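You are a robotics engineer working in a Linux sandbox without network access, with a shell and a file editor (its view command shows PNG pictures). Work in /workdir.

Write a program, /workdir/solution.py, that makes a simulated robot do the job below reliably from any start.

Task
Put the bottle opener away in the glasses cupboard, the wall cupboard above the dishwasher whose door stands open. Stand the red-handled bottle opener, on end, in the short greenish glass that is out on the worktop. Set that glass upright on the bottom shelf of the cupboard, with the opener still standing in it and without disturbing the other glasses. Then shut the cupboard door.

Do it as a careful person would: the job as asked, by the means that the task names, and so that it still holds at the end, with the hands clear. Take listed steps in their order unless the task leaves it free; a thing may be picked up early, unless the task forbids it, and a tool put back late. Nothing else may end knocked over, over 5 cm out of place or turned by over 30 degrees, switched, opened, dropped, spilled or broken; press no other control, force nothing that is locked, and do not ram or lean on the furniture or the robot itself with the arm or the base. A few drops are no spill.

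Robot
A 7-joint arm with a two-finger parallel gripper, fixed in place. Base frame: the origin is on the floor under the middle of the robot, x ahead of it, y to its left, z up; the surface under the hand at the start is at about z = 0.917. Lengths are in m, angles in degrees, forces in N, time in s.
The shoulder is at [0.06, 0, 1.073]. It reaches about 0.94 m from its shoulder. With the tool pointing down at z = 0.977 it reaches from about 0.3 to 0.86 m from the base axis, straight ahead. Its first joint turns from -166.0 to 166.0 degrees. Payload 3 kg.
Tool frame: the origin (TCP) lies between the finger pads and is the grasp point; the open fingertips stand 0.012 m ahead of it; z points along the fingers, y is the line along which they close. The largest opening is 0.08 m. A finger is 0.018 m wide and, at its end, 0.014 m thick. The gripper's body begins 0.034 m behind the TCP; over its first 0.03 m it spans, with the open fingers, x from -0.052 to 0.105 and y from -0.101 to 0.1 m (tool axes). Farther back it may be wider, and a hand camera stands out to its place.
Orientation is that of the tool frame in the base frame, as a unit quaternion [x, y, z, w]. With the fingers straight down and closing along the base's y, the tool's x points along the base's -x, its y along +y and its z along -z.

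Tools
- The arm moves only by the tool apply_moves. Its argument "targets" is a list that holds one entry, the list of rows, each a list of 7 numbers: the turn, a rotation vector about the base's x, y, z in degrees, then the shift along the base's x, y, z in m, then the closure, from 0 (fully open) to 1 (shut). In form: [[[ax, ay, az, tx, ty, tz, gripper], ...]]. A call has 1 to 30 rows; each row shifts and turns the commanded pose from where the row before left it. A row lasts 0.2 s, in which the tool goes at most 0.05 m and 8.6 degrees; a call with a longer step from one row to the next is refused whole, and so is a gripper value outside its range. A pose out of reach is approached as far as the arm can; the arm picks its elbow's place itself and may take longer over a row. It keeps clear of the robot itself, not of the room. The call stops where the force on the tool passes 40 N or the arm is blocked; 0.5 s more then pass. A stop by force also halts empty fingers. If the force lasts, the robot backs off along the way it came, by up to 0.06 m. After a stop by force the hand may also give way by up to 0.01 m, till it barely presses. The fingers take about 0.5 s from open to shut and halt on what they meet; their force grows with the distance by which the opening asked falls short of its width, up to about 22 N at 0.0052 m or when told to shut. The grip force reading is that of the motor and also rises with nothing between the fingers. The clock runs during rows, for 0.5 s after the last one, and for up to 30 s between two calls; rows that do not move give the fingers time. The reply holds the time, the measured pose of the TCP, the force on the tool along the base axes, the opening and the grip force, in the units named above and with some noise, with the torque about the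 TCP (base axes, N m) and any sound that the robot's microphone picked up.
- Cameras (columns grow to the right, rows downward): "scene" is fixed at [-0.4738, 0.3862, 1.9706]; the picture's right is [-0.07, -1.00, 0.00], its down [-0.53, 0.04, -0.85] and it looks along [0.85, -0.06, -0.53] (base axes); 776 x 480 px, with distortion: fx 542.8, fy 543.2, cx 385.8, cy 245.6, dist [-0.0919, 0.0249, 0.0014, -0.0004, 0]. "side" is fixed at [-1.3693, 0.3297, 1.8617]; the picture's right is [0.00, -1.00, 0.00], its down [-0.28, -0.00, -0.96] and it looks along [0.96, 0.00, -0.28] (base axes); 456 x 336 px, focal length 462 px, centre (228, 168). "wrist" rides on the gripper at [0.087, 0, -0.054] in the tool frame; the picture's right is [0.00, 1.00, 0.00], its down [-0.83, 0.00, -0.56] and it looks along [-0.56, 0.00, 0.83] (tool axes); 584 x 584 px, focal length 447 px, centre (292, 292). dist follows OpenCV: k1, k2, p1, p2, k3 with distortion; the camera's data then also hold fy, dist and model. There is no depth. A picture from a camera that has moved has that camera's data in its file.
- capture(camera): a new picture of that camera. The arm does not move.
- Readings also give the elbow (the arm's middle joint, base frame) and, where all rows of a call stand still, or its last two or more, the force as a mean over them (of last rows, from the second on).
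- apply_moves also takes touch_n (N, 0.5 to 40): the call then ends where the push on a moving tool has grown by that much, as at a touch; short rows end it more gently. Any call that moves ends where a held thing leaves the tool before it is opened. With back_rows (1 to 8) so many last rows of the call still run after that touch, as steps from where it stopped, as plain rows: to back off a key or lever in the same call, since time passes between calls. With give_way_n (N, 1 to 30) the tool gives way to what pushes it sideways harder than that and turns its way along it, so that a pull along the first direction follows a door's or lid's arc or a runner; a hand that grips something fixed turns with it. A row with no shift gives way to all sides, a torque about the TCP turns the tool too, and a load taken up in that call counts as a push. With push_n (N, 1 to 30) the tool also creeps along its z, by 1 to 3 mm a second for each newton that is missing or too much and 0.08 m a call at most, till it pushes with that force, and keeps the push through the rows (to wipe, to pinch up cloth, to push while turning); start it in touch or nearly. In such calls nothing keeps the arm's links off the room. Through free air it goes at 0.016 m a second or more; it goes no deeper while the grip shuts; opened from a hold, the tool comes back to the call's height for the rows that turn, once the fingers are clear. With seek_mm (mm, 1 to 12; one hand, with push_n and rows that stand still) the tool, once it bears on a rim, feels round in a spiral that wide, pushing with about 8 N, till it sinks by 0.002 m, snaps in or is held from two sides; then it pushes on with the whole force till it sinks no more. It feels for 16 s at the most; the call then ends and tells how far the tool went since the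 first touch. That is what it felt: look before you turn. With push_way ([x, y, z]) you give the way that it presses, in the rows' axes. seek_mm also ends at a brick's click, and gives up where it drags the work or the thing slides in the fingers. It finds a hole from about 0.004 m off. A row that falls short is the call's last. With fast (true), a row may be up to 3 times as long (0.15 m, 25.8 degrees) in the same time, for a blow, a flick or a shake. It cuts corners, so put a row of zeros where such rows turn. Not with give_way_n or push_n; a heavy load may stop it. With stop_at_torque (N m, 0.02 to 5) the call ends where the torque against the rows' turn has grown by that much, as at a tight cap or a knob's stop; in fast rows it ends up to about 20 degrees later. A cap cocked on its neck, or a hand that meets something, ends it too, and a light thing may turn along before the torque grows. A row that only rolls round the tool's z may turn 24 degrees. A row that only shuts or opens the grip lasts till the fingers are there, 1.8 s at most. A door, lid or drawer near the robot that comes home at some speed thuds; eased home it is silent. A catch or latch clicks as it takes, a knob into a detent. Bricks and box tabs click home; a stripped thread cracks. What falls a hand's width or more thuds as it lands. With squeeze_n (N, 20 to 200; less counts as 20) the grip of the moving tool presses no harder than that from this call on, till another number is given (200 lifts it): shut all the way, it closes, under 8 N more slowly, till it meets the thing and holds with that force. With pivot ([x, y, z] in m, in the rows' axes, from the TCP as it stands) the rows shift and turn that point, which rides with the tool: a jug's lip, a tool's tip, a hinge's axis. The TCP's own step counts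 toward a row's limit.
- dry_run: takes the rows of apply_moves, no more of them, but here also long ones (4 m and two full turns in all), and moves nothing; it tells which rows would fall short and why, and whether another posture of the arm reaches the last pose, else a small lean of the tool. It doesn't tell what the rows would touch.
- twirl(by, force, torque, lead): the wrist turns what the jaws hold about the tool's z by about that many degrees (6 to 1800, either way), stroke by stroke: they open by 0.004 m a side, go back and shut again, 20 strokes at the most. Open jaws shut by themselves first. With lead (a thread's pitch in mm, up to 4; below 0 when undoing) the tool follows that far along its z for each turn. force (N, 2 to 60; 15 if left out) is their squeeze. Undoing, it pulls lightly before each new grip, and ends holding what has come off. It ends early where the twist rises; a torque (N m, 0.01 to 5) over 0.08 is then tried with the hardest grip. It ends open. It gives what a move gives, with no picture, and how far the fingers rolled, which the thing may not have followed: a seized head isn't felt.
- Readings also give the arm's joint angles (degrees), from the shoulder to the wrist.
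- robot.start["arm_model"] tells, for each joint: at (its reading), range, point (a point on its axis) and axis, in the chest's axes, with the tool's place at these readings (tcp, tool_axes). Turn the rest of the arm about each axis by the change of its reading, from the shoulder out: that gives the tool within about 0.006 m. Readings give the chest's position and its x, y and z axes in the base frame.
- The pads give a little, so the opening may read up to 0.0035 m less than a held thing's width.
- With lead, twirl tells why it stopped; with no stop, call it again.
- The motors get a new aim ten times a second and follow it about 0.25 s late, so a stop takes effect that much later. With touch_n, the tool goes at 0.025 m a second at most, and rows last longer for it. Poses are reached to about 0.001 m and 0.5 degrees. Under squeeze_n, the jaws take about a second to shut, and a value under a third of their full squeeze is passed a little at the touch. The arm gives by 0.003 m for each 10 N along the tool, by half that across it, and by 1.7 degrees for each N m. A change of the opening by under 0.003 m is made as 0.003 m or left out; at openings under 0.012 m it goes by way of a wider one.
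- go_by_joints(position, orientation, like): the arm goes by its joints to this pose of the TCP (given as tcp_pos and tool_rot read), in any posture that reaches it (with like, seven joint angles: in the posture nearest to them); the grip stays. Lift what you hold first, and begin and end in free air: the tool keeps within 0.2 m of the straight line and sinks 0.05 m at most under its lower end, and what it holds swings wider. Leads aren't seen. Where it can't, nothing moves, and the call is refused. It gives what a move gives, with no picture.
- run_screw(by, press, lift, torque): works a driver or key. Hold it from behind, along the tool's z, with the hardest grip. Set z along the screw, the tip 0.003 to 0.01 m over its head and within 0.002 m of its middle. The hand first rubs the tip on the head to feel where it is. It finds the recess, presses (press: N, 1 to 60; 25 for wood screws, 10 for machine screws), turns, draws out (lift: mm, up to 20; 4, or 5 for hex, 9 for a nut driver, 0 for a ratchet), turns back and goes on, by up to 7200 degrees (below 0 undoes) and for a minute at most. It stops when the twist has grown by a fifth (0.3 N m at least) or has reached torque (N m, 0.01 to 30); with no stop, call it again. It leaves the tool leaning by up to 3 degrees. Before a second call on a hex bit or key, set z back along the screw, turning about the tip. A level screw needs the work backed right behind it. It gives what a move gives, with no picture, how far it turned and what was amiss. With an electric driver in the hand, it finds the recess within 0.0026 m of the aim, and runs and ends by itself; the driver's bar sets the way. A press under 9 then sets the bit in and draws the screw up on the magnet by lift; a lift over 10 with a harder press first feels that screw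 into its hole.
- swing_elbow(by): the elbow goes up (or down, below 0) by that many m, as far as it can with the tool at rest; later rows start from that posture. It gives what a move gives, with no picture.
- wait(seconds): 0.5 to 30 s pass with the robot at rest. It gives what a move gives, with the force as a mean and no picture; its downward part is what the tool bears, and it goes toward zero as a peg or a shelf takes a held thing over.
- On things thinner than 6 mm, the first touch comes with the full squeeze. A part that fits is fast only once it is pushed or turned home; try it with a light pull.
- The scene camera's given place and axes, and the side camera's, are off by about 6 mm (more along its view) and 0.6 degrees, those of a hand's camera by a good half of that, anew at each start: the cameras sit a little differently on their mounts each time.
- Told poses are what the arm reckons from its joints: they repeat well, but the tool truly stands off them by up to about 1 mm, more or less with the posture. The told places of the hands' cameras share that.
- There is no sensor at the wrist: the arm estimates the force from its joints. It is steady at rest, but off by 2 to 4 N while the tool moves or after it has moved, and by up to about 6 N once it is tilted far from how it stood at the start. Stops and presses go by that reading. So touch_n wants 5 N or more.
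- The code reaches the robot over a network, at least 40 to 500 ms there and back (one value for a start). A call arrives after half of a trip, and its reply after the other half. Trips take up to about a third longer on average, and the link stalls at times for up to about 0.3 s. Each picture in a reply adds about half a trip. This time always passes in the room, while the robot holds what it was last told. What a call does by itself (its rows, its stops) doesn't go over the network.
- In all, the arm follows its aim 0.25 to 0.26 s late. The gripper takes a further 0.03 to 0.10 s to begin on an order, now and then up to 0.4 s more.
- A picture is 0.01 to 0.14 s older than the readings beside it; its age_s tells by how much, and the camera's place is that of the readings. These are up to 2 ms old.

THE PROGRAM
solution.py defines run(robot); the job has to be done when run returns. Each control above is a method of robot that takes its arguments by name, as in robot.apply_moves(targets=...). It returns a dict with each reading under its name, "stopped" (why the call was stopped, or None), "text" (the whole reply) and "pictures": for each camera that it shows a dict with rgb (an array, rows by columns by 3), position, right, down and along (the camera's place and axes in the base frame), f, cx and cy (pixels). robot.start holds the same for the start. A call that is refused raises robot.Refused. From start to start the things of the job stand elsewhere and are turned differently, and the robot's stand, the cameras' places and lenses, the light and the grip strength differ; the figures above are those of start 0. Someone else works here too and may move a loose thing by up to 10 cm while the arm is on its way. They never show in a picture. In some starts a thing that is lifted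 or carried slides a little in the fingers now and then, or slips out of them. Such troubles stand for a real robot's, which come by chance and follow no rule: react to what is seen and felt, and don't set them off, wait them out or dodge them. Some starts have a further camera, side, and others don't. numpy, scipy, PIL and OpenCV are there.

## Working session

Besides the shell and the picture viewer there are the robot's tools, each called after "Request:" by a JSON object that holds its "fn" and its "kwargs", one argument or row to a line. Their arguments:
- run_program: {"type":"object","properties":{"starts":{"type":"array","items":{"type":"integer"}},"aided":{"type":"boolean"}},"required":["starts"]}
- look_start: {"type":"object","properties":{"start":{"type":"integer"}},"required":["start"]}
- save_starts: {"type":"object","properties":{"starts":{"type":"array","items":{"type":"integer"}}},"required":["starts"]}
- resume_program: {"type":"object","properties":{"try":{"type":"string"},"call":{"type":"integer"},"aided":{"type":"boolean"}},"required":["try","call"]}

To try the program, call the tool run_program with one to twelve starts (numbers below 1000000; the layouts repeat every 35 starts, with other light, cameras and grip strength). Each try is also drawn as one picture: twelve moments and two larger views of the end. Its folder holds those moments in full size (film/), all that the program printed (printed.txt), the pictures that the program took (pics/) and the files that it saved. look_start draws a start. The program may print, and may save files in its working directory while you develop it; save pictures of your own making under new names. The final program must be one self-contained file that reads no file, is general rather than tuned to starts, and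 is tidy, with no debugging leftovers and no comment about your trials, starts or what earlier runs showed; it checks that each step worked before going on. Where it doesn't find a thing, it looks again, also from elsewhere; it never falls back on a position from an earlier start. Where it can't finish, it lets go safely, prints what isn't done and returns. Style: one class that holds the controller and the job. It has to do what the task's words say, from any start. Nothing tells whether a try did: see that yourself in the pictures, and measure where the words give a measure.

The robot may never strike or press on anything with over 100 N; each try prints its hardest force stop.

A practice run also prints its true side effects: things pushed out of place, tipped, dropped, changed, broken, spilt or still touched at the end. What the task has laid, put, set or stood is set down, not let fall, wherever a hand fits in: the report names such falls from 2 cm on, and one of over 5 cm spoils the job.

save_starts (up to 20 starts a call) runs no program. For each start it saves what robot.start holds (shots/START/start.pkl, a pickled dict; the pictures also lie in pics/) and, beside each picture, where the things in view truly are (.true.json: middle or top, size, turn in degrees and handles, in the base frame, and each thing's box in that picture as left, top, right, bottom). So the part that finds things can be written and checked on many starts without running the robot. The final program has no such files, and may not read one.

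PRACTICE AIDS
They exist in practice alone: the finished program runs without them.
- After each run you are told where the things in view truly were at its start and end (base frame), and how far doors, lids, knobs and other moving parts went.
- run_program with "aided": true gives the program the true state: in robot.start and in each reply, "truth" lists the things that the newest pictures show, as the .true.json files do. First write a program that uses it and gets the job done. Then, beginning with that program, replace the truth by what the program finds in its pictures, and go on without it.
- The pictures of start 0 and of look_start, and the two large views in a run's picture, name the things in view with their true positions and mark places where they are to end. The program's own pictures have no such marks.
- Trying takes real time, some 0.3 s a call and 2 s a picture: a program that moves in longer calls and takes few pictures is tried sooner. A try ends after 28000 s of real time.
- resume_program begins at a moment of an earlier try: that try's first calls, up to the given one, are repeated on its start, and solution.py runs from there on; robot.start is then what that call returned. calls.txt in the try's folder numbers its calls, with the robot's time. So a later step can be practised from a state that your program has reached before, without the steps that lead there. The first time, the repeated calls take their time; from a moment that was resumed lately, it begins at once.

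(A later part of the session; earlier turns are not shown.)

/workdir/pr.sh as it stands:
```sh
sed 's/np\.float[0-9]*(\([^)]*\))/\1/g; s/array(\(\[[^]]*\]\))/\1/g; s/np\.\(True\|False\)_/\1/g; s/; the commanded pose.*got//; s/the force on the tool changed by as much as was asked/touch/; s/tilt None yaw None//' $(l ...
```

Request:
{"fn": "run_program", "kwargs": {
  "starts": [11,15,2,4,7,16,18,19,20,21,22,23],
  "aided": true
}}

```text
start 11: the program ran to its end; ended at 155 s after 74 calls; force stops 0; side effects: none; picture: runs/016_start11/film.png
truly, at the start (base frame, m): bottle opener middle [0.603, -0.408, 0.922], turned 158.0 degrees; green glass middle [0.516, -0.223, 0.95], turned 8.0 degrees; glasses cupboard bottom shelf top [0.818, -0.377, 1.364], turned -135.0 degrees; glasses cupboard door middle [0.629, 0.023, 1.705], turned to 62.0 degrees (shut 0.0, open 105.0); water glass middle [0.74, -0.356, 1.412], turned -120.0 degrees; water glass middle [0.804, -0.285, 1.412], turned -127.0 degrees; water glass middle [0.819, -0.454, 1.412], turned -135.0 degrees; water glass middle [0.89, -0.383, 1.412], turned -135.0 degrees; tall glass middle [0.67, -0.419, 1.67], turned -133.0 degrees; tall glass middle [0.736, -0.354, 1.67], turned -126.0 degrees
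truly, at the end (base frame, m): bottle opener middle [0.662, -0.442, 1.435], turned 149.0 degrees; green glass middle [0.651, -0.436, 1.404], turned 53.0 degrees; glasses cupboard door middle [0.707, -0.267, 1.705], turned to -0.0 degrees (shut 0.0, open 105.0); water glass middle [0.74, -0.356, 1.412], turned -120.0 degrees; water glass middle [0.804, -0.285, 1.412], turned -127.0 degrees; tall glass middle [0.736, -0.354, 1.67], turned -126.0 degrees; tall glass middle [0.67, -0.419, 1.67], turned -133.0 degrees; tall glass middle [0.804, -0.288, 1.67], turned -134.0 degrees
truly, parts that move: glasses cupboard door turns from 0 (shut) to 105 (open) degrees: 62 at the start, -0 to 62 on the way, -0 at the end
Done: the glass stands in the shut cupboard with the opener in it.

start 15: the program ran to its end; ended at 288 s after 133 calls; force stops 0; side effects: none; picture: runs/016_start15/film.png
truly, at the start (base frame, m): bottle opener middle [0.502, -0.205, 0.922], turned 84.0 degrees; green glass middle [0.653, 0.001, 0.95], turned 32.0 degrees; glasses cupboard door middle [0.629, 0.164, 1.705], turned to 62.0 degrees (shut 0.0, open 105.0); water glass middle [0.848, -0.067, 1.412], turned -120.0 degrees; water glass middle [0.913, 0.005, 1.412], turned -127.0 degrees; water glass middle [0.928, -0.164, 1.412], turned -135.0 degrees; tall glass middle [0.736, -0.212, 1.67], turned -126.0 degrees; tall glass middle [0.67, -0.277, 1.67], turned -133.0 degrees; tall glass middle [0.804, -0.146, 1.67], turned -134.0 degrees; water glass middle [0.998, -0.093, 1.412], turned -135.0 degrees
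truly, at the end (base frame, m): bottle opener middle [0.656, -0.318, 1.433], turned 95.0 degrees; green glass middle [0.656, -0.301, 1.404], turned 17.0 degrees; glasses cupboard door middle [0.707, -0.125, 1.705], turned to -0.0 degrees (shut 0.0, open 105.0); tall glass middle [0.67, -0.277, 1.67], turned -133.0 degrees; tall glass middle [0.611, -0.339, 1.67], turned -144.0 degrees
truly, parts that move: glasses cupboard door turns from 0 (shut) to 105 (open) degrees: 62 at the start, -0 to 62 on the way, -0 at the end; left grease filter turns from 0 (shut) to 70 (open) degrees: 0.2 at the start, 0.2 to 0.2 on the way, 0.2 at the end
Setback: what was held has slipped out.
Setback: what was held has slipped out.
Setback: the glass has slid in the fingers.
Done: the glass stands in the shut cupboard with the opener in it.

start 2: the program ran to its end; ended at 238 s after 101 calls; force stops 0; side effects: none; picture: runs/016_start2/film.png
truly, at the start (base frame, m): bottle opener middle [0.309, 0.117, 0.922], turned -32.0 degrees; green glass middle [0.556, 0.469, 0.95], turned 64.0 degrees; glasses cupboard door middle [0.278, 0.511, 1.705], turned to 62.0 degrees (shut 0.0, open 105.0); front left burner cap middle [0.415, -0.12, 0.94], turned -90.0 degrees; front left pan support middle [0.415, -0.12, 0.938], turned -90.0 degrees; back left burner cap middle [0.655, -0.095, 0.94], turned -90.0 degrees
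truly, at the end (base frame, m): bottle opener middle [0.643, 0.199, 1.435], turned 178.0 degrees; green glass middle [0.63, 0.199, 1.404], turned 76.0 degrees; glasses cupboard door middle [0.539, 0.362, 1.705], turned to -0.0 degrees (shut 0.0, open 105.0)
truly, parts that move: glasses cupboard door turns from 0 (shut) to 105 (open) degrees: 62 at the start, -0 to 62 on the way, -0 at the end; dishwasher programme button slides from 0 (shut) to 3 (open) mm: -0 at the start, -0 to -0 on the way, -0 at the end; dishwasher power button slides from 0 (shut) to 3 (open) mm: -0 at the start, -0 to -0 on the way, -0 at the end; gas hob front right knob turns from 0 (shut) to 160 (open) degrees: 0 at the start, 0 to 0 on the way, 0 at the end
Done: the glass stands in the shut cupboard with the opener in it.

start 4: the program ran to its end; ended at 167 s after 67 calls; force stops 0; side effects: none; picture: runs/016_start4/film.png
truly, at the start (base frame, m): bottle opener middle [0.817, 0.093, 0.922], turned 149.0 degrees; green glass middle [0.732, -0.063, 0.95], turned -151.0 degrees; glasses cupboard bottom shelf top [0.96, -0.094, 1.364], turned -135.0 degrees; glasses cupboard door middle [0.77, 0.306, 1.705], turned to 62.0 degrees (shut 0.0, open 105.0); water glass middle [0.869, -0.086, 1.412], turned -120.0 degrees; water glass middle [0.878, -0.253, 1.412], turned -135.0 degrees; water glass middle [0.949, -0.182, 1.412], turned -135.0 degrees
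truly, at the end (base frame, m): bottle opener middle [0.8, -0.16, 1.435], turned 135.0 degrees; green glass middle [0.791, -0.151, 1.404], turned -125.0 degrees; glasses cupboard door middle [0.849, 0.016, 1.705], turned to -0.0 degrees (shut 0.0, open 105.0); water glass middle [0.869, -0.086, 1.412], turned -120.0 degrees; tall glass middle [0.811, -0.136, 1.67], turned -133.0 degrees; tall glass middle [0.877, -0.071, 1.67], turned -126.0 degrees; tall glass middle [0.752, -0.197, 1.67], turned -144.0 degrees; water glass middle [0.949, -0.182, 1.412], turned -135.0 degrees; water glass middle [0.878, -0.253, 1.412], turned -135.0 degrees
truly, parts that move: glasses cupboard door turns from 0 (shut) to 105 (open) degrees: 62 at the start, -0 to 62 on the way, -0 at the end; left grease filter turns from 0 (shut) to 70 (open) degrees: 0.2 at the start, 0.2 to 0.2 on the way, 0.2 at the end; dishwasher start button slides from 0 (shut) to 3 (open) mm: -0 at the start, -0 to -0 on the way, -0 at the end; oven function knob turns from 0 (shut) to 180 (open) degrees: 0 at the start, 0 to 0 on the way, 0 at the end
Done: the glass stands in the shut cupboard with the opener in it.

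start 7: the program ran to its end; ended at 206 s after 88 calls; force stops 0; side effects: none; picture: runs/016_start7/film.png
truly, at the start (base frame, m): bottle opener middle [0.722, -0.014, 0.922], turned 22.0 degrees; green glass middle [0.685, 0.29, 0.95], turned -115.0 degrees; glasses cupboard bottom shelf top [1.046, 0.212, 1.364], turned -90.0 degrees; glasses cupboard door middle [0.628, 0.361, 1.705], turned to 62.0 degrees (shut 0.0, open 105.0)
truly, at the end (base frame, m): bottle opener middle [0.963, 0.076, 1.435], turned -90.0 degrees; green glass middle [0.964, 0.063, 1.404], turned -115.0 degrees; glasses cupboard bottom shelf top [1.046, 0.212, 1.364], turned -90.0 degrees; glasses cupboard door middle [0.889, 0.212, 1.705], turned to -0.0 degrees (shut 0.0, open 105.0); water glass middle [0.975, 0.313, 1.412], turned -75.0 degrees; tall glass middle [0.971, 0.17, 1.67], turned -81.0 degrees; tall glass middle [0.97, 0.077, 1.67], turned -88.0 degrees; tall glass middle [0.972, 0.265, 1.67], turned -89.0 degrees; water glass middle [0.97, 0.41, 1.412], turned -82.0 degrees
truly, parts that move: glasses cupboard door turns from 0 (shut) to 105 (open) degrees: 62 at the start, -0 to 62 on the way, -0 at the end
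Done: the glass stands in the shut cupboard with the opener in it.

start 16: the program ran to its end; ended at 193 s after 77 calls; force stops 0; side effects: none; picture: runs/016_start16/film.png
truly, at the start (base frame, m): bottle opener middle [0.4, -0.096, 0.922], turned -178.0 degrees; green glass middle [0.694, 0.054, 0.95], turned -146.0 degrees; glasses cupboard door middle [0.558, 0.164, 1.705], turned to 62.0 degrees (shut 0.0, open 105.0); water glass middle [0.74, -0.144, 1.412], turned -120.0 degrees; water glass middle [0.805, -0.071, 1.412], turned -127.0 degrees; tall glass middle [0.733, -0.146, 1.67], turned -134.0 degrees; tall glass middle [0.665, -0.212, 1.67], turned -126.0 degrees; tall glass middle [0.801, -0.078, 1.67], turned -135.0 degrees; kitchen roll middle [0.916, -0.017, 1.043], turned -135.0 degrees
truly, at the end (base frame, m): bottle opener middle [0.593, -0.306, 1.435], turned 144.0 degrees; green glass middle [0.583, -0.299, 1.404], turned -165.0 degrees; glasses cupboard door middle [0.637, -0.125, 1.705], turned to -0.0 degrees (shut 0.0, open 105.0); water glass middle [0.74, -0.144, 1.412], turned -120.0 degrees; water glass middle [0.805, -0.071, 1.412], turned -127.0 degrees; tall glass middle [0.665, -0.212, 1.67], turned -126.0 degrees; tall glass middle [0.733, -0.146, 1.67], turned -134.0 degrees
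truly, parts that move: glasses cupboard door turns from 0 (shut) to 105 (open) degrees: 62 at the start, -0 to 62 on the way, -0 at the end; dishwasher power button slides from 0 (shut) to 3 (open) mm: -0 at the start, -0 to -0 on the way, -0 at the end
Done: the glass stands in the shut cupboard with the opener in it.

start 18: the program ran to its end; ended at 209 s after 110 calls; force stops 0; side effects: none; picture: runs/016_start18/film.png
truly, at the start (base frame, m): bottle opener middle [0.675, -0.256, 0.922], turned -28.0 degrees; green glass middle [0.457, -0.025, 0.95], turned -19.0 degrees; glasses cupboard door middle [0.629, 0.164, 1.705], turned to 62.0 degrees (shut 0.0, open 105.0); tall glass middle [0.611, -0.339, 1.67], turned -144.0 degrees
truly, at the end (base frame, m): bottle opener middle [0.662, -0.311, 1.435], turned 120.0 degrees; green glass middle [0.655, -0.301, 1.404], turned -16.0 degrees; glasses cupboard door middle [0.707, -0.125, 1.705], turned to -0.0 degrees (shut 0.0, open 105.0); tall glass middle [0.611, -0.339, 1.67], turned -144.0 degrees
truly, parts that move: glasses cupboard door turns from 0 (shut) to 105 (open) degrees: 62 at the start, -0 to 62 on the way, -0 at the end; gas hob front left knob turns from 0 (shut) to 160 (open) degrees: 0 at the start, 0 to 0 on the way, 0 at the end; oven function knob turns from 0 (shut) to 180 (open) degrees: 0 at the start, 0 to 0 on the way, 0 at the end; gas hob back left knob turns from 0 (shut) to 160 (open) degrees: 0 at the start, 0 to 0 on the way, 0 at the end; dishwasher programme button slides from 0 (shut) to 3 (open) mm: -0 at the start, -0 to -0 on the way, -0 at the end; dishwasher start button slides from 0 (shut) to 3 (open) mm: -0 at the start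, -0 to -0 on the way, -0 at the end
Setback: what was held has slipped out.
Setback: what was held has slipped out.
Done: the glass stands in the shut cupboard with the opener in it.

start 19: the program ran to its end; ended at 165 s after 76 calls; force stops 0; side effects: none; picture: runs/016_start19/film.png
truly, at the start (base frame, m): bottle opener middle [0.492, 0.327, 0.922], turned -151.0 degrees; green glass middle [0.338, 0.499, 0.95], turned 81.0 degrees; glasses cupboard bottom shelf top [0.696, 0.462, 1.364], turned -90.0 degrees; glasses cupboard door middle [0.278, 0.611, 1.705], turned to 62.0 degrees (shut 0.0, open 105.0); back left burner cap middle [0.655, 0.005, 0.94], turned -90.0 degrees; back left pan support middle [0.655, 0.005, 0.938], turned -90.0 degrees; front left burner cap middle [0.415, -0.02, 0.94], turned -90.0 degrees; front left pan support middle [0.415, -0.02, 0.938], turned -90.0 degrees; back right burner cap middle [0.665, -0.3, 0.94], turned -90.0 degrees; water glass middle [0.75, 0.308, 1.412], turned -90.0 degrees; front right burner cap middle [0.47, -0.31, 0.94], turned -90.0 degrees; back right pan support middle [0.665, -0.3, 0.938], turned -90.0 degrees; front right pan support middle [0.47, -0.31, 0.938], turned -90.0 degrees
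truly, at the end (base frame, m): bottle opener middle [0.625, 0.309, 1.435], turned -158.0 degrees; green glass middle [0.614, 0.303, 1.404], turned 79.0 degrees; glasses cupboard door middle [0.539, 0.462, 1.705], turned to -0.0 degrees (shut 0.0, open 105.0); tall glass middle [0.62, 0.327, 1.67], turned -88.0 degrees; tall glass middle [0.622, 0.242, 1.67], turned -99.0 degrees; water glass middle [0.75, 0.308, 1.412], turned -90.0 degrees
truly, parts that move: glasses cupboard door turns from 0 (shut) to 105 (open) degrees: 62 at the start, -0 to 62 on the way, -0 at the end; left grease filter turns from 0 (shut) to 70 (open) degrees: 0.2 at the start, 0.2 to 0.2 on the way, 0.2 at the end; oven function knob turns from 0 (shut) to 180 (open) degrees: 0 at the start, 0 to 0 on the way, 0 at the end
Done: the glass stands in the shut cupboard with the opener in it.

start 20: the program ran to its end; ended at 158 s after 67 calls; force stops 0; side effects: none; picture: runs/016_start20/film.png
truly, at the start (base frame, m): bottle opener middle [0.467, -0.241, 0.922], turned 15.0 degrees; green glass middle [0.651, -0.272, 0.95], turned 97.0 degrees; glasses cupboard bottom shelf top [0.818, -0.236, 1.364], turned -135.0 degrees; glasses cupboard door middle [0.629, 0.164, 1.705], turned to 62.0 degrees (shut 0.0, open 105.0)
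truly, at the end (base frame, m): bottle opener middle [0.664, -0.306, 1.435], turned 132.0 degrees; green glass middle [0.655, -0.297, 1.404], turned 123.0 degrees; glasses cupboard door middle [0.707, -0.125, 1.705], turned to -0.0 degrees (shut 0.0, open 105.0); water glass middle [0.909, -0.039, 1.412], turned -127.0 degrees
truly, parts that move: glasses cupboard door turns from 0 (shut) to 105 (open) degrees: 62 at the start, -0 to 62 on the way, -0 at the end; left grease filter turns from 0 (shut) to 70 (open) degrees: 0.2 at the start, 0.2 to 0.2 on the way, 0.2 at the end; oven function knob turns from 0 (shut) to 180 (open) degrees: 0 at the start, 0 to 0 on the way, 0 at the end; gas hob front left knob turns from 0 (shut) to 160 (open) degrees: 0 at the start, 0 to 0 on the way, 0 at the end
Done: the glass stands in the shut cupboard with the opener in it.

start 21: the program ran to its end; ended at 155 s after 74 calls; force stops 0; side effects: none; picture: runs/016_start21/film.png
truly, at the start (base frame, m): bottle opener middle [0.684, -0.383, 0.922], turned 99.0 degrees; green glass middle [0.879, -0.036, 0.95], turned 139.0 degrees; glasses cupboard door middle [0.7, 0.164, 1.705], turned to 62.0 degrees (shut 0.0, open 105.0); water glass middle [0.832, -0.193, 1.412], turned -120.0 degrees; water glass middle [0.897, -0.122, 1.412], turned -127.0 degrees; tall glass middle [0.74, -0.277, 1.67], turned -133.0 degrees; tall glass middle [0.807, -0.212, 1.67], turned -126.0 degrees; water glass middle [0.982, -0.22, 1.412], turned -135.0 degrees
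truly, at the end (base frame, m): bottle opener middle [0.741, -0.311, 1.435], turned 145.0 degrees; green glass middle [0.731, -0.304, 1.404], turned 135.0 degrees; glasses cupboard door middle [0.778, -0.125, 1.705], turned to -0.0 degrees (shut 0.0, open 105.0); water glass middle [0.832, -0.193, 1.412], turned -120.0 degrees; water glass middle [0.897, -0.122, 1.412], turned -127.0 degrees; tall glass middle [0.807, -0.212, 1.67], turned -126.0 degrees; tall glass middle [0.875, -0.146, 1.67], turned -134.0 degrees
truly, parts that move: glasses cupboard door turns from 0 (shut) to 105 (open) degrees: 62 at the start, -0 to 62 on the way, -0 at the end
Done: the glass stands in the shut cupboard with the opener in it.

start 22: the program ran to its end; ended at 240 s after 103 calls; force stops 0; side effects: none; picture: runs/016_start22/film.png
truly, at the start (base frame, m): bottle opener middle [0.578, -0.272, 0.922], turned 79.0 degrees; green glass middle [0.581, 0.081, 0.95], turned -89.0 degrees; glasses cupboard door middle [0.629, 0.164, 1.705], turned to 62.0 degrees (shut 0.0, open 105.0); water glass middle [0.865, -0.083, 1.412], turned -127.0 degrees; tall glass middle [0.736, -0.212, 1.67], turned -126.0 degrees; tall glass middle [0.804, -0.146, 1.67], turned -134.0 degrees; tall glass middle [0.67, -0.277, 1.67], turned -133.0 degrees
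truly, at the end (base frame, m): bottle opener middle [0.668, -0.307, 1.435], turned 152.0 degrees; green glass middle [0.656, -0.302, 1.404], turned -101.0 degrees; glasses cupboard door middle [0.707, -0.125, 1.705], turned to -0.0 degrees (shut 0.0, open 105.0); tall glass middle [0.67, -0.277, 1.67], turned -133.0 degrees; tall glass middle [0.611, -0.339, 1.67], turned -144.0 degrees
truly, parts that move: glasses cupboard door turns from 0 (shut) to 105 (open) degrees: 62 at the start, -0 to 62 on the way, -0 at the end; gas hob front left knob turns from 0 (shut) to 160 (open) degrees: 0 at the start, 0 to 0 on the way, 0 at the end; gas hob back left knob turns from 0 (shut) to 160 (open) degrees: 0 at the start, 0 to 0 on the way, 0 at the end; dishwasher programme button slides from 0 (shut) to 3 (open) mm: -0 at the start, -0 to -0 on the way, -0 at the end
Setback: what was held has slipped out.
Done: the glass stands in the shut cupboard with the opener in it.

start 23: the program ran to its end; ended at 195 s after 89 calls; force stops 0; side effects: none; picture: runs/016_start23/film.png
truly, at the start (base frame, m): bottle opener middle [0.39, -0.135, 0.922], turned -67.0 degrees; green glass middle [0.796, -0.1, 0.95], turned 96.0 degrees; glasses cupboard door middle [0.629, 0.164, 1.705], turned to 62.0 degrees (shut 0.0, open 105.0); water glass middle [0.745, -0.209, 1.412], turned -120.0 degrees; water glass middle [0.81, -0.137, 1.412], turned -127.0 degrees; tall glass middle [0.736, -0.212, 1.67], turned -126.0 degrees; tall glass middle [0.67, -0.277, 1.67], turned -133.0 degrees; tall glass middle [0.804, -0.146, 1.67], turned -134.0 degrees
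truly, at the end (base frame, m): bottle opener middle [0.665, -0.304, 1.435], turned 160.0 degrees; green glass middle [0.653, -0.3, 1.404], turned 108.0 degrees; glasses cupboard door middle [0.707, -0.125, 1.705], turned to -0.0 degrees (shut 0.0, open 105.0)
truly, parts that move: glasses cupboard door turns from 0 (shut) to 105 (open) degrees: 62 at the start, -0 to 62 on the way, -0 at the end; gas hob front left knob turns from 0 (shut) to 160 (open) degrees: 0 at the start, 0 to 0 on the way, 0 at the end; dishwasher start button slides from 0 (shut) to 3 (open) mm: -0 at the start, -0 to -0 on the way, -0 at the end
Done: the glass stands in the shut cupboard with the opener in it.
```

```bash
cd /workdir; cp -r src src_v3; for s in 15 18 22; do echo == $s; bash pr.sh runs/016_start$s 200 | grep -v "find_rims\|find_standing\|find_lying\|search\|fit_kitchen"; done
```

```text
== 15
> 0 let_go t 0.0
< 0 find_kitchen_roughly ('err at shelf', [-16.5, -12.4], 'yaw', -1.37, 'door', 62.25)
< 7 find_door (61.75, 62.0)
< 10 survey ('err at shelf', [-0.9,  1.8], 'yaw', -0.19, 'door', 61.75)
< 16 plan_carry ('az', -8.0, 'spot', [ 0.086, -0.449,  1.428], -10.0, 'pitch', 14.0)
> 16 pick_opener t 29.9
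   held 27 bottle opener [51.9 -2.3 -6.7] 10.0 w 0.0168
> 28 stand_opener t 60.2
  call 29 apply_moves t 63.5 stopped stopped in row 7: the held thing left the tool; the commanded pose is now the measured one dev 0.0 F [0.5, 1.1, -1.5] w 0.0 []
   truth 29 bottle opener [0.525, -0.169, 0.917] tilt 161 yaw 87.0 
Setback: what was held has slipped out.
> 29 let_go t 63.5
< 40 plan_carry ('az', -7.0, 'spot', [ 0.086, -0.449,  1.428], -10.0, 'pitch', 14.0)
> 40 pick_opener t 78.4
   held 50 bottle opener [ 1.5 -0.6  2.3] 27.2 w 0.022
  call 51 apply_moves t 102.2 stopped stopped in row 10: the held thing left the tool; the commanded pose is now the measured one dev 0.0 F [0.2, 2.5, -0.3] w 0.0 []
   truth 51 bottle opener [0.536, -0.168, 0.917] tilt 161 yaw 80.0 
Setback: what was held has slipped out.
> 51 let_go t 102.2
< 63 plan_carry ('az', -8.0, 'spot', [ 0.086, -0.449,  1.428], -10.0, 'pitch', 14.0)
> 63 pick_opener t 120.0
   held 72 bottle opener [1.9 0.  2.8] 27.3 w 0.022
> 73 stand_opener t 141.7
   held 76 bottle opener [ 1.2 -0.3  2.1] 31.7 w 0.022
    78 find_held_opener [0.92, 'was', [ 1.7, -0. ,  4.5], 20.0, 'now', [1.7, 0. , 6. ], 29.5, 'true', [2. , 0. , 2.4], 30.4]
  call 82 apply_moves t 161.2 stopped stopped in row 26: touch dev 0.0 F [1.4, -0.7, -0.7] w 0.022 []
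< 82 set_down (True, [ 0. , -0.2, -1.4])
   truth 83 bottle opener [0.658, -0.015, 0.979] tilt 117 yaw 112.0 
> 85 shelve_glass t 166.3
< 85 plan_carry ('az', -11.0, 'spot', [ 0.086, -0.449,  1.428], -10.0, 'pitch', 14.0)
   held 92 green glass [-22.3   0.3  12.1] 0.0 w 0.0696
   held 93 green glass [-36.   -0.8  12.1] 1.0 w 0.0712
   truth 95 green glass [0.533, -0.121, 1.408] tilt 4 yaw 12.0 
   held 95 green glass [-34.2  -2.4  12.7] 4.0 w 0.07
Setback: the glass has slid in the fingers.
> 96 let_go t 189.8
> 96 return_glass t 189.8
  call 99 apply_moves t 201.7 stopped stopped in row 10: touch dev 0.0 F [-1.7, 1.2, -3.1] w 0.07 []
  call 100 apply_moves t 202.9 stopped stopped in row 3: touch dev 0.0 F [-1.4, 2.1, -1.1] w 0.07 []
< 100 set_down (True, [-0.2, -0.5, 13.8])
   truth 101 bottle opener [0.655, -0.012, 0.979] tilt 117 yaw 103.0 
   truth 101 green glass [0.652, 0.004, 0.95] tilt 0 yaw 21.0 
> 104 shelve_glass t 209.9
< 104 plan_carry ('az', -6.0, 'spot', [ 0.086, -0.449,  1.428], -10.0, 'pitch', 14.0)
   held 111 green glass [-22.4   0.1  13. ] 0.0 w 0.0692
  call 116 apply_moves t 238.4 stopped stopped in row 8: touch dev 0.0 F [-0.3, -1.3, -3.1] w 0.0692 []
< 116 set_down (True, [-0.4, -0.3,  0.8])
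> 119 check_shelf t 245.8
> 120 push_door t 245.8
   truth 128 glasses cupboard door [0.62, 0.052, 1.705]  39.7
   truth 129 glasses cupboard door [0.662, -0.069, 1.705]  14.4
  call 130 apply_moves t 282.7 stopped None dev 0.0 F [0.1, -1.4, -4.5] w 0.0 ['heard: click']
   truth 130 glasses cupboard door [0.707, -0.125, 1.705]  -0.0
< 133 find_door (0.0, -0.0)
Done: the glass stands in the shut cupboard with the opener in it.
real time 512
== 18
> 0 let_go t 0.0
< 0 find_kitchen_roughly ('err at shelf', [ -2.3, -12.1], 'yaw', 0.0, 'door', 60.0)
< 8 find_door (61.5, 62.0)
< 11 survey ('err at shelf', [-0.6,  1.5], 'yaw', 0.52, 'door', 61.5)
< 32 plan_carry ('az', -29.0, 'spot', [ 0.086, -0.449,  1.428], -10.0, 'pitch', 14.0)
> 32 pick_opener t 47.8
   held 40 bottle opener [2.4 0.2 5.4] 18.4 w 0.022
> 41 stand_opener t 68.3
    46 find_held_opener [0.92, 'was', [1.7, 0. , 4.6], 20.2, 'now', [1.7, 0. , 7.6], 32.7, 'true', [2.6, 1. , 4.3], 19.8]
  call 50 apply_moves t 84.3 stopped stopped in row 27: touch dev 0.0 F [-0.2, -2.9, 1.5] w 0.022 []
< 50 set_down (True, [-0.1,  0.6, -2.3])
   truth 51 bottle opener [0.465, -0.035, 0.981] tilt 56 yaw 124.0 
> 53 shelve_glass t 88.9
< 53 plan_carry ('az', -30.0, 'spot', [ 0.086, -0.449,  1.428], -10.0, 'pitch', 14.0)
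   held 61 green glass [-21.6   0.   12.2] 0.0 w 0.0691
  call 63 apply_moves t 105.1 stopped stopped in row 6: the held thing left the tool; the commanded pose is now the measured one dev 0.0 F [-0.6, -1.0, 1.8] w 0.0202 []
   held 63 bottle opener [-13.8   0.2   4.6] -22.1 w 0.0202
   truth 63 green glass [0.455, -0.084, 0.95] tilt 0 yaw -40.0 
Setback: what was held has slipped out.
> 63 let_go t 105.1
   truth 64 bottle opener [0.452, -0.096, 0.982] tilt 56 yaw 84.0 
> 67 shelve_glass t 112.0
< 67 plan_carry ('az', -40.0, 'spot', [ 0.086, -0.449,  1.428], -10.0, 'pitch', 14.0)
  call 68 go_by_joints t 117.3 stopped None dev 19.4 F [0.3, -1.9, -0.2] w 0.0799 []
< 69 plan_carry ('az', -36.0, 'spot', [ 0.086, -0.449,  1.428], -10.0, 'pitch', 14.0)
   held 76 green glass [-21.7   0.5  11.2] 0.0 w 0.0697
  call 77 apply_moves t 130.9 stopped stopped in row 5: the held thing left the tool; the commanded pose is now the measured one dev 0.0 F [0.0, -2.3, -0.5] w 0.0175 []
   held 77 bottle opener [18.5  1.1 25.2] -20.5 w 0.0175
   truth 77 green glass [0.45, -0.067, 0.95] tilt 0 yaw -43.0 
Setback: what was held has slipped out.
> 77 let_go t 130.9
> 81 shelve_glass t 137.8
< 81 plan_carry ('az', -37.0, 'spot', [ 0.086, -0.449,  1.428], -10.0, 'pitch', 14.0)
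   held 88 green glass [-22.4   0.   11.7] 0.0 w 0.0698
  call 93 apply_moves t 164.8 stopped stopped in row 8: touch dev 0.0 F [0.6, -2.4, 0.5] w 0.0698 []
< 93 set_down (True, [ 0.1, -0.3,  0.6])
> 96 check_shelf t 171.5
> 97 push_door t 171.5
   truth 105 glasses cupboard door [0.62, 0.05, 1.705]  39.3
   truth 106 glasses cupboard door [0.662, -0.07, 1.705]  14.1
  call 107 apply_moves t 204.6 stopped None dev 0.0 F [-0.8, -1.5, 0.3] w 0.0 ['heard: click']
   truth 107 glasses cupboard door [0.707, -0.125, 1.705]  -0.0
< 110 find_door (-0.25, -0.0)
Done: the glass stands in the shut cupboard with the opener in it.
real time 392
== 22
> 0 let_go t 0.0
< 0 find_kitchen_roughly ('err at shelf', [-6.2, -4.9], 'yaw', -0.25, 'door', 60.75)
< 7 find_door (61.25, 62.0)
< 10 survey ('err at shelf', [-1.6,  2.2], 'yaw', 0.05, 'door', 61.25)
< 24 plan_carry ('az', 3.0, 'spot', [ 0.086, -0.449,  1.428], -10.0, 'pitch', 14.0)
> 24 pick_opener t 42.9
   held 35 bottle opener [0.9 0.  4.3] 10.1 w 0.0224
  call 36 apply_moves t 73.4 stopped stopped in row 8: the held thing left the tool; the commanded pose is now the measured one dev 0.0 F [-0.5, 0.3, -1.6] w 0.0 []
   truth 36 bottle opener [0.578, -0.269, 0.922] tilt 0 yaw 77.0 
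Setback: what was held has slipped out.
> 36 let_go t 73.4
< 49 plan_carry ('az', 3.0, 'spot', [ 0.086, -0.449,  1.428], -10.0, 'pitch', 14.0)
> 49 pick_opener t 98.0
   held 59 bottle opener [1.1 0.2 5. ] 10.2 w 0.0221
> 60 stand_opener t 126.7
   held 61 bottle opener [1.2 0.4 3.9] 13.9 w 0.0221
    65 find_held_opener [0.9, 'was', [ 0.9, -0. ,  4. ], 12.0, 'now', [1.7, 0. , 6.2], 28.5, 'true', [1.9, 0.2, 4.3], 14.2]
  call 69 apply_moves t 148.2 stopped stopped in row 26: touch dev 0.0 F [-2.0, -2.4, -1.4] w 0.0221 []
< 69 set_down (True, [ 0.5, -0.4, -0.8])
   truth 70 bottle opener [0.593, 0.079, 0.981] tilt 56 yaw 163.0 
> 72 shelve_glass t 153.7
< 72 plan_carry ('az', 2.0, 'spot', [ 0.086, -0.449,  1.428], -10.0, 'pitch', 14.0)
   held 79 green glass [-22.5   0.   13. ] 0.0 w 0.0697
  call 85 apply_moves t 186.7 stopped stopped in row 8: touch dev 0.0 F [-4.0, -0.9, -4.2] w 0.0694 []
< 85 set_down (True, [-0.1,  0.3,  0.9])
> 88 check_shelf t 194.1
> 89 push_door t 194.1
   truth 98 glasses cupboard door [0.619, 0.054, 1.705]  40.2
   truth 99 glasses cupboard door [0.663, -0.071, 1.705]  13.8
  call 100 apply_moves t 235.5 stopped None dev 0.0 F [-4.5, -2.4, -3.9] w 0.0 ['heard: click']
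   truth 100 glasses cupboard door [0.707, -0.125, 1.705]  -0.0
< 103 find_door (-0.25, -0.0)
Done: the glass stands in the shut cupboard with the opener in it.
real time 395
```

```bash
cd /workdir && for s in 11 2 4 7 16 19 20 21 23; do echo == $s; bash pr.sh runs/016_start$s 170 | grep "REFUSED\|dev [1-9][0-9]\|survey\|set_down\|find_door\|guess\|lay_\|move_\|held [0-9]\|real time\|leant\|thud\|push_glass"; done
```

```text
== 11
< 8 find_door (62.75, 62.0)
< 11 survey ('err at shelf', [-2.6,  0.9], 'yaw', -0.85, 'door', 62.75)
   held 28 bottle opener [-0.5  0.2  3.4] 2.2 w 0.0221
   held 30 bottle opener [-0.4 -0.5  2.1] 4.9 w 0.0221
   held 39 bottle opener [-0.  -0.1  3.8] 2.2 w 0.0221
< 40 set_down (True, [ 0.4, -0.3, -2.2])
   held 53 green glass [-19.9   0.1  15.8] 0.0 w 0.0693
< 58 set_down (True, [ 0. , -0.4, -0. ])
< 74 find_door (0.25, -0.0)
real time 290
== 2
< 7 find_door (62.0, 62.0)
< 9 survey ('err at shelf', [-4.3,  2.5], 'yaw', 0.23, 'door', 62.0)
   held 59 bottle opener [-0.1 -0.5  6.9] 2.4 w 0.0221
< 69 set_down (True, [-0.2,  0.3, -1.8])
   held 79 green glass [-21.5   0.7  12.7] 0.0 w 0.0685
< 85 set_down (True, [-0.2, -0.8, -0. ])
< 101 find_door (-0.5, -0.0)
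real time 400
== 4
< 6 find_door (61.75, 62.0)
< 9 survey ('err at shelf', [0.5, 0.4], 'yaw', -0.52, 'door', 61.75)
   held 27 bottle opener [-0.3  0.9  4.5] -4.7 w 0.022
   held 34 bottle opener [-1.3 -0.2  3.4] -0.8 w 0.022
< 36 set_down (True, [0.3, 0.1, 1.1])
   held 46 green glass [-22.2  -0.1  12.8] 0.0 w 0.0698
< 51 set_down (True, [-0.9, -0.4, -0.7])
< 67 find_door (0.0, -0.0)
real time 292
== 7
< 8 find_door (61.75, 62.0)
< 11 survey ('err at shelf', [-1.9, -0.3], 'yaw', 0.07, 'door', 61.75)
   held 31 bottle opener [ 3.8 -0.2  4.3] 18.2 w 0.0221
   held 33 bottle opener [ 5.8 -0.8  1.9] 24.3 w 0.0221
< 39 set_down (True, [ 0. ,  0.3, -4.1])
   held 55 green glass [-21.9   0.5  10.4] 0.0 w 0.0695
   held 57 green glass [-21.1   0.   12.4] 2.0 w 0.0686
< 60 set_down (True, [-0.9,  0.4, -0.7])
> 64 push_glass_in t 138.8
  call 77 go_by_joints t 171.1 stopped None dev 15.8 F [0.1, 2.5, -0.1] w 0.0 []
> 85 guess_door t 201.6
< 88 find_door (1.0, -0.0)
real time 336
== 16
< 11 find_door (61.5, 62.0)
< 14 survey ('err at shelf', [1.5, 3.5], 'yaw', 0.12, 'door', 61.5)
   held 34 bottle opener [ 2.5 -0.   4.8] 18.3 w 0.0222
< 44 set_down (True, [-0.7,  0.6, -2.1])
   held 54 green glass [-22.   -0.1  12. ] 0.0 w 0.0697
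< 60 set_down (True, [-0.4,  0.4,  0.4])
  call 67 go_by_joints REFUSED [  18.  -16.    4.  153. -129.   96. -137.]
< 77 find_door (-0.25, -0.0)
real time 327
== 19
< 10 find_door (61.5, 62.0)
< 13 survey ('err at shelf', [2.4, 0.4], 'yaw', -0.47, 'door', 61.5)
   held 32 bottle opener [1.2 0.1 4.5] 18.3 w 0.022
   held 37 bottle opener [-2.  -0.6  5.4] 23.9 w 0.022
   held 40 bottle opener [-7.4  0.8  8.8] 24.0 w 0.021
< 43 set_down (True, [ 0.1, -0.6,  9.6])
   held 53 green glass [-22.2  -0.1  12.9] 0.0 w 0.0689
< 59 set_down (True, [0.1, 0.3, 0.5])
  call 67 go_by_joints REFUSED [  90.   13.   -1.  119. -115.  117. -132.]
< 76 find_door (-0.25, -0.0)
real time 297
== 20
< 8 find_door (61.75, 62.0)
< 11 survey ('err at shelf', [0. , 1.2], 'yaw', -0.69, 'door', 61.75)
   held 26 bottle opener [-1.5 -0.   6.9] -4.6 w 0.0217
< 34 set_down (True, [ 0.7,  0.1, -1.5])
   held 44 green glass [-22.4   0.5  11. ] 0.0 w 0.0688
< 50 set_down (True, [-1.8,  1. ,  0.7])
  call 65 go_by_joints REFUSED [  60.  -30.  -34.  146. -133.  124.  -76.]
< 67 find_door (-0.5, -0.0)
real time 283
== 21
< 8 find_door (63.0, 62.0)
< 11 survey ('err at shelf', [-5.8,  2.2], 'yaw', -1.31, 'door', 63.0)
   held 32 bottle opener [ 0.2 -0.   7. ] -4.7 w 0.0218
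< 40 set_down (True, [ 1.2,  0.3, -1.6])
   held 50 green glass [-21.6   0.2  12.6] 0.0 w 0.0692
< 56 set_down (True, [-0.6,  0.2, -0.3])
  call 64 go_by_joints REFUSED [  41.   15.   -7.  124. -127.  120. -167.]
< 74 find_door (0.25, -0.0)
real time 282
== 23
< 7 find_door (61.5, 62.0)
< 10 survey ('err at shelf', [0.1, 2.6], 'yaw', 0.17, 'door', 61.5)
   held 38 bottle opener [0.8 0.1 3.6] 2.1 w 0.0217
   held 39 bottle opener [ 0.9 -0.1  3.2] 5.7 w 0.0217
< 50 set_down (True, [ 0.1,  0.2, -0.8])
   held 65 green glass [-21.6   0.2  11.9] 0.0 w 0.0685
   held 68 green glass [-17.5   0.7  10.9] 3.0 w 0.0679
< 71 set_down (True, [-0.4,  0. , -3.2])
< 89 find_door (-0.5, -0.0)
real time 338
```

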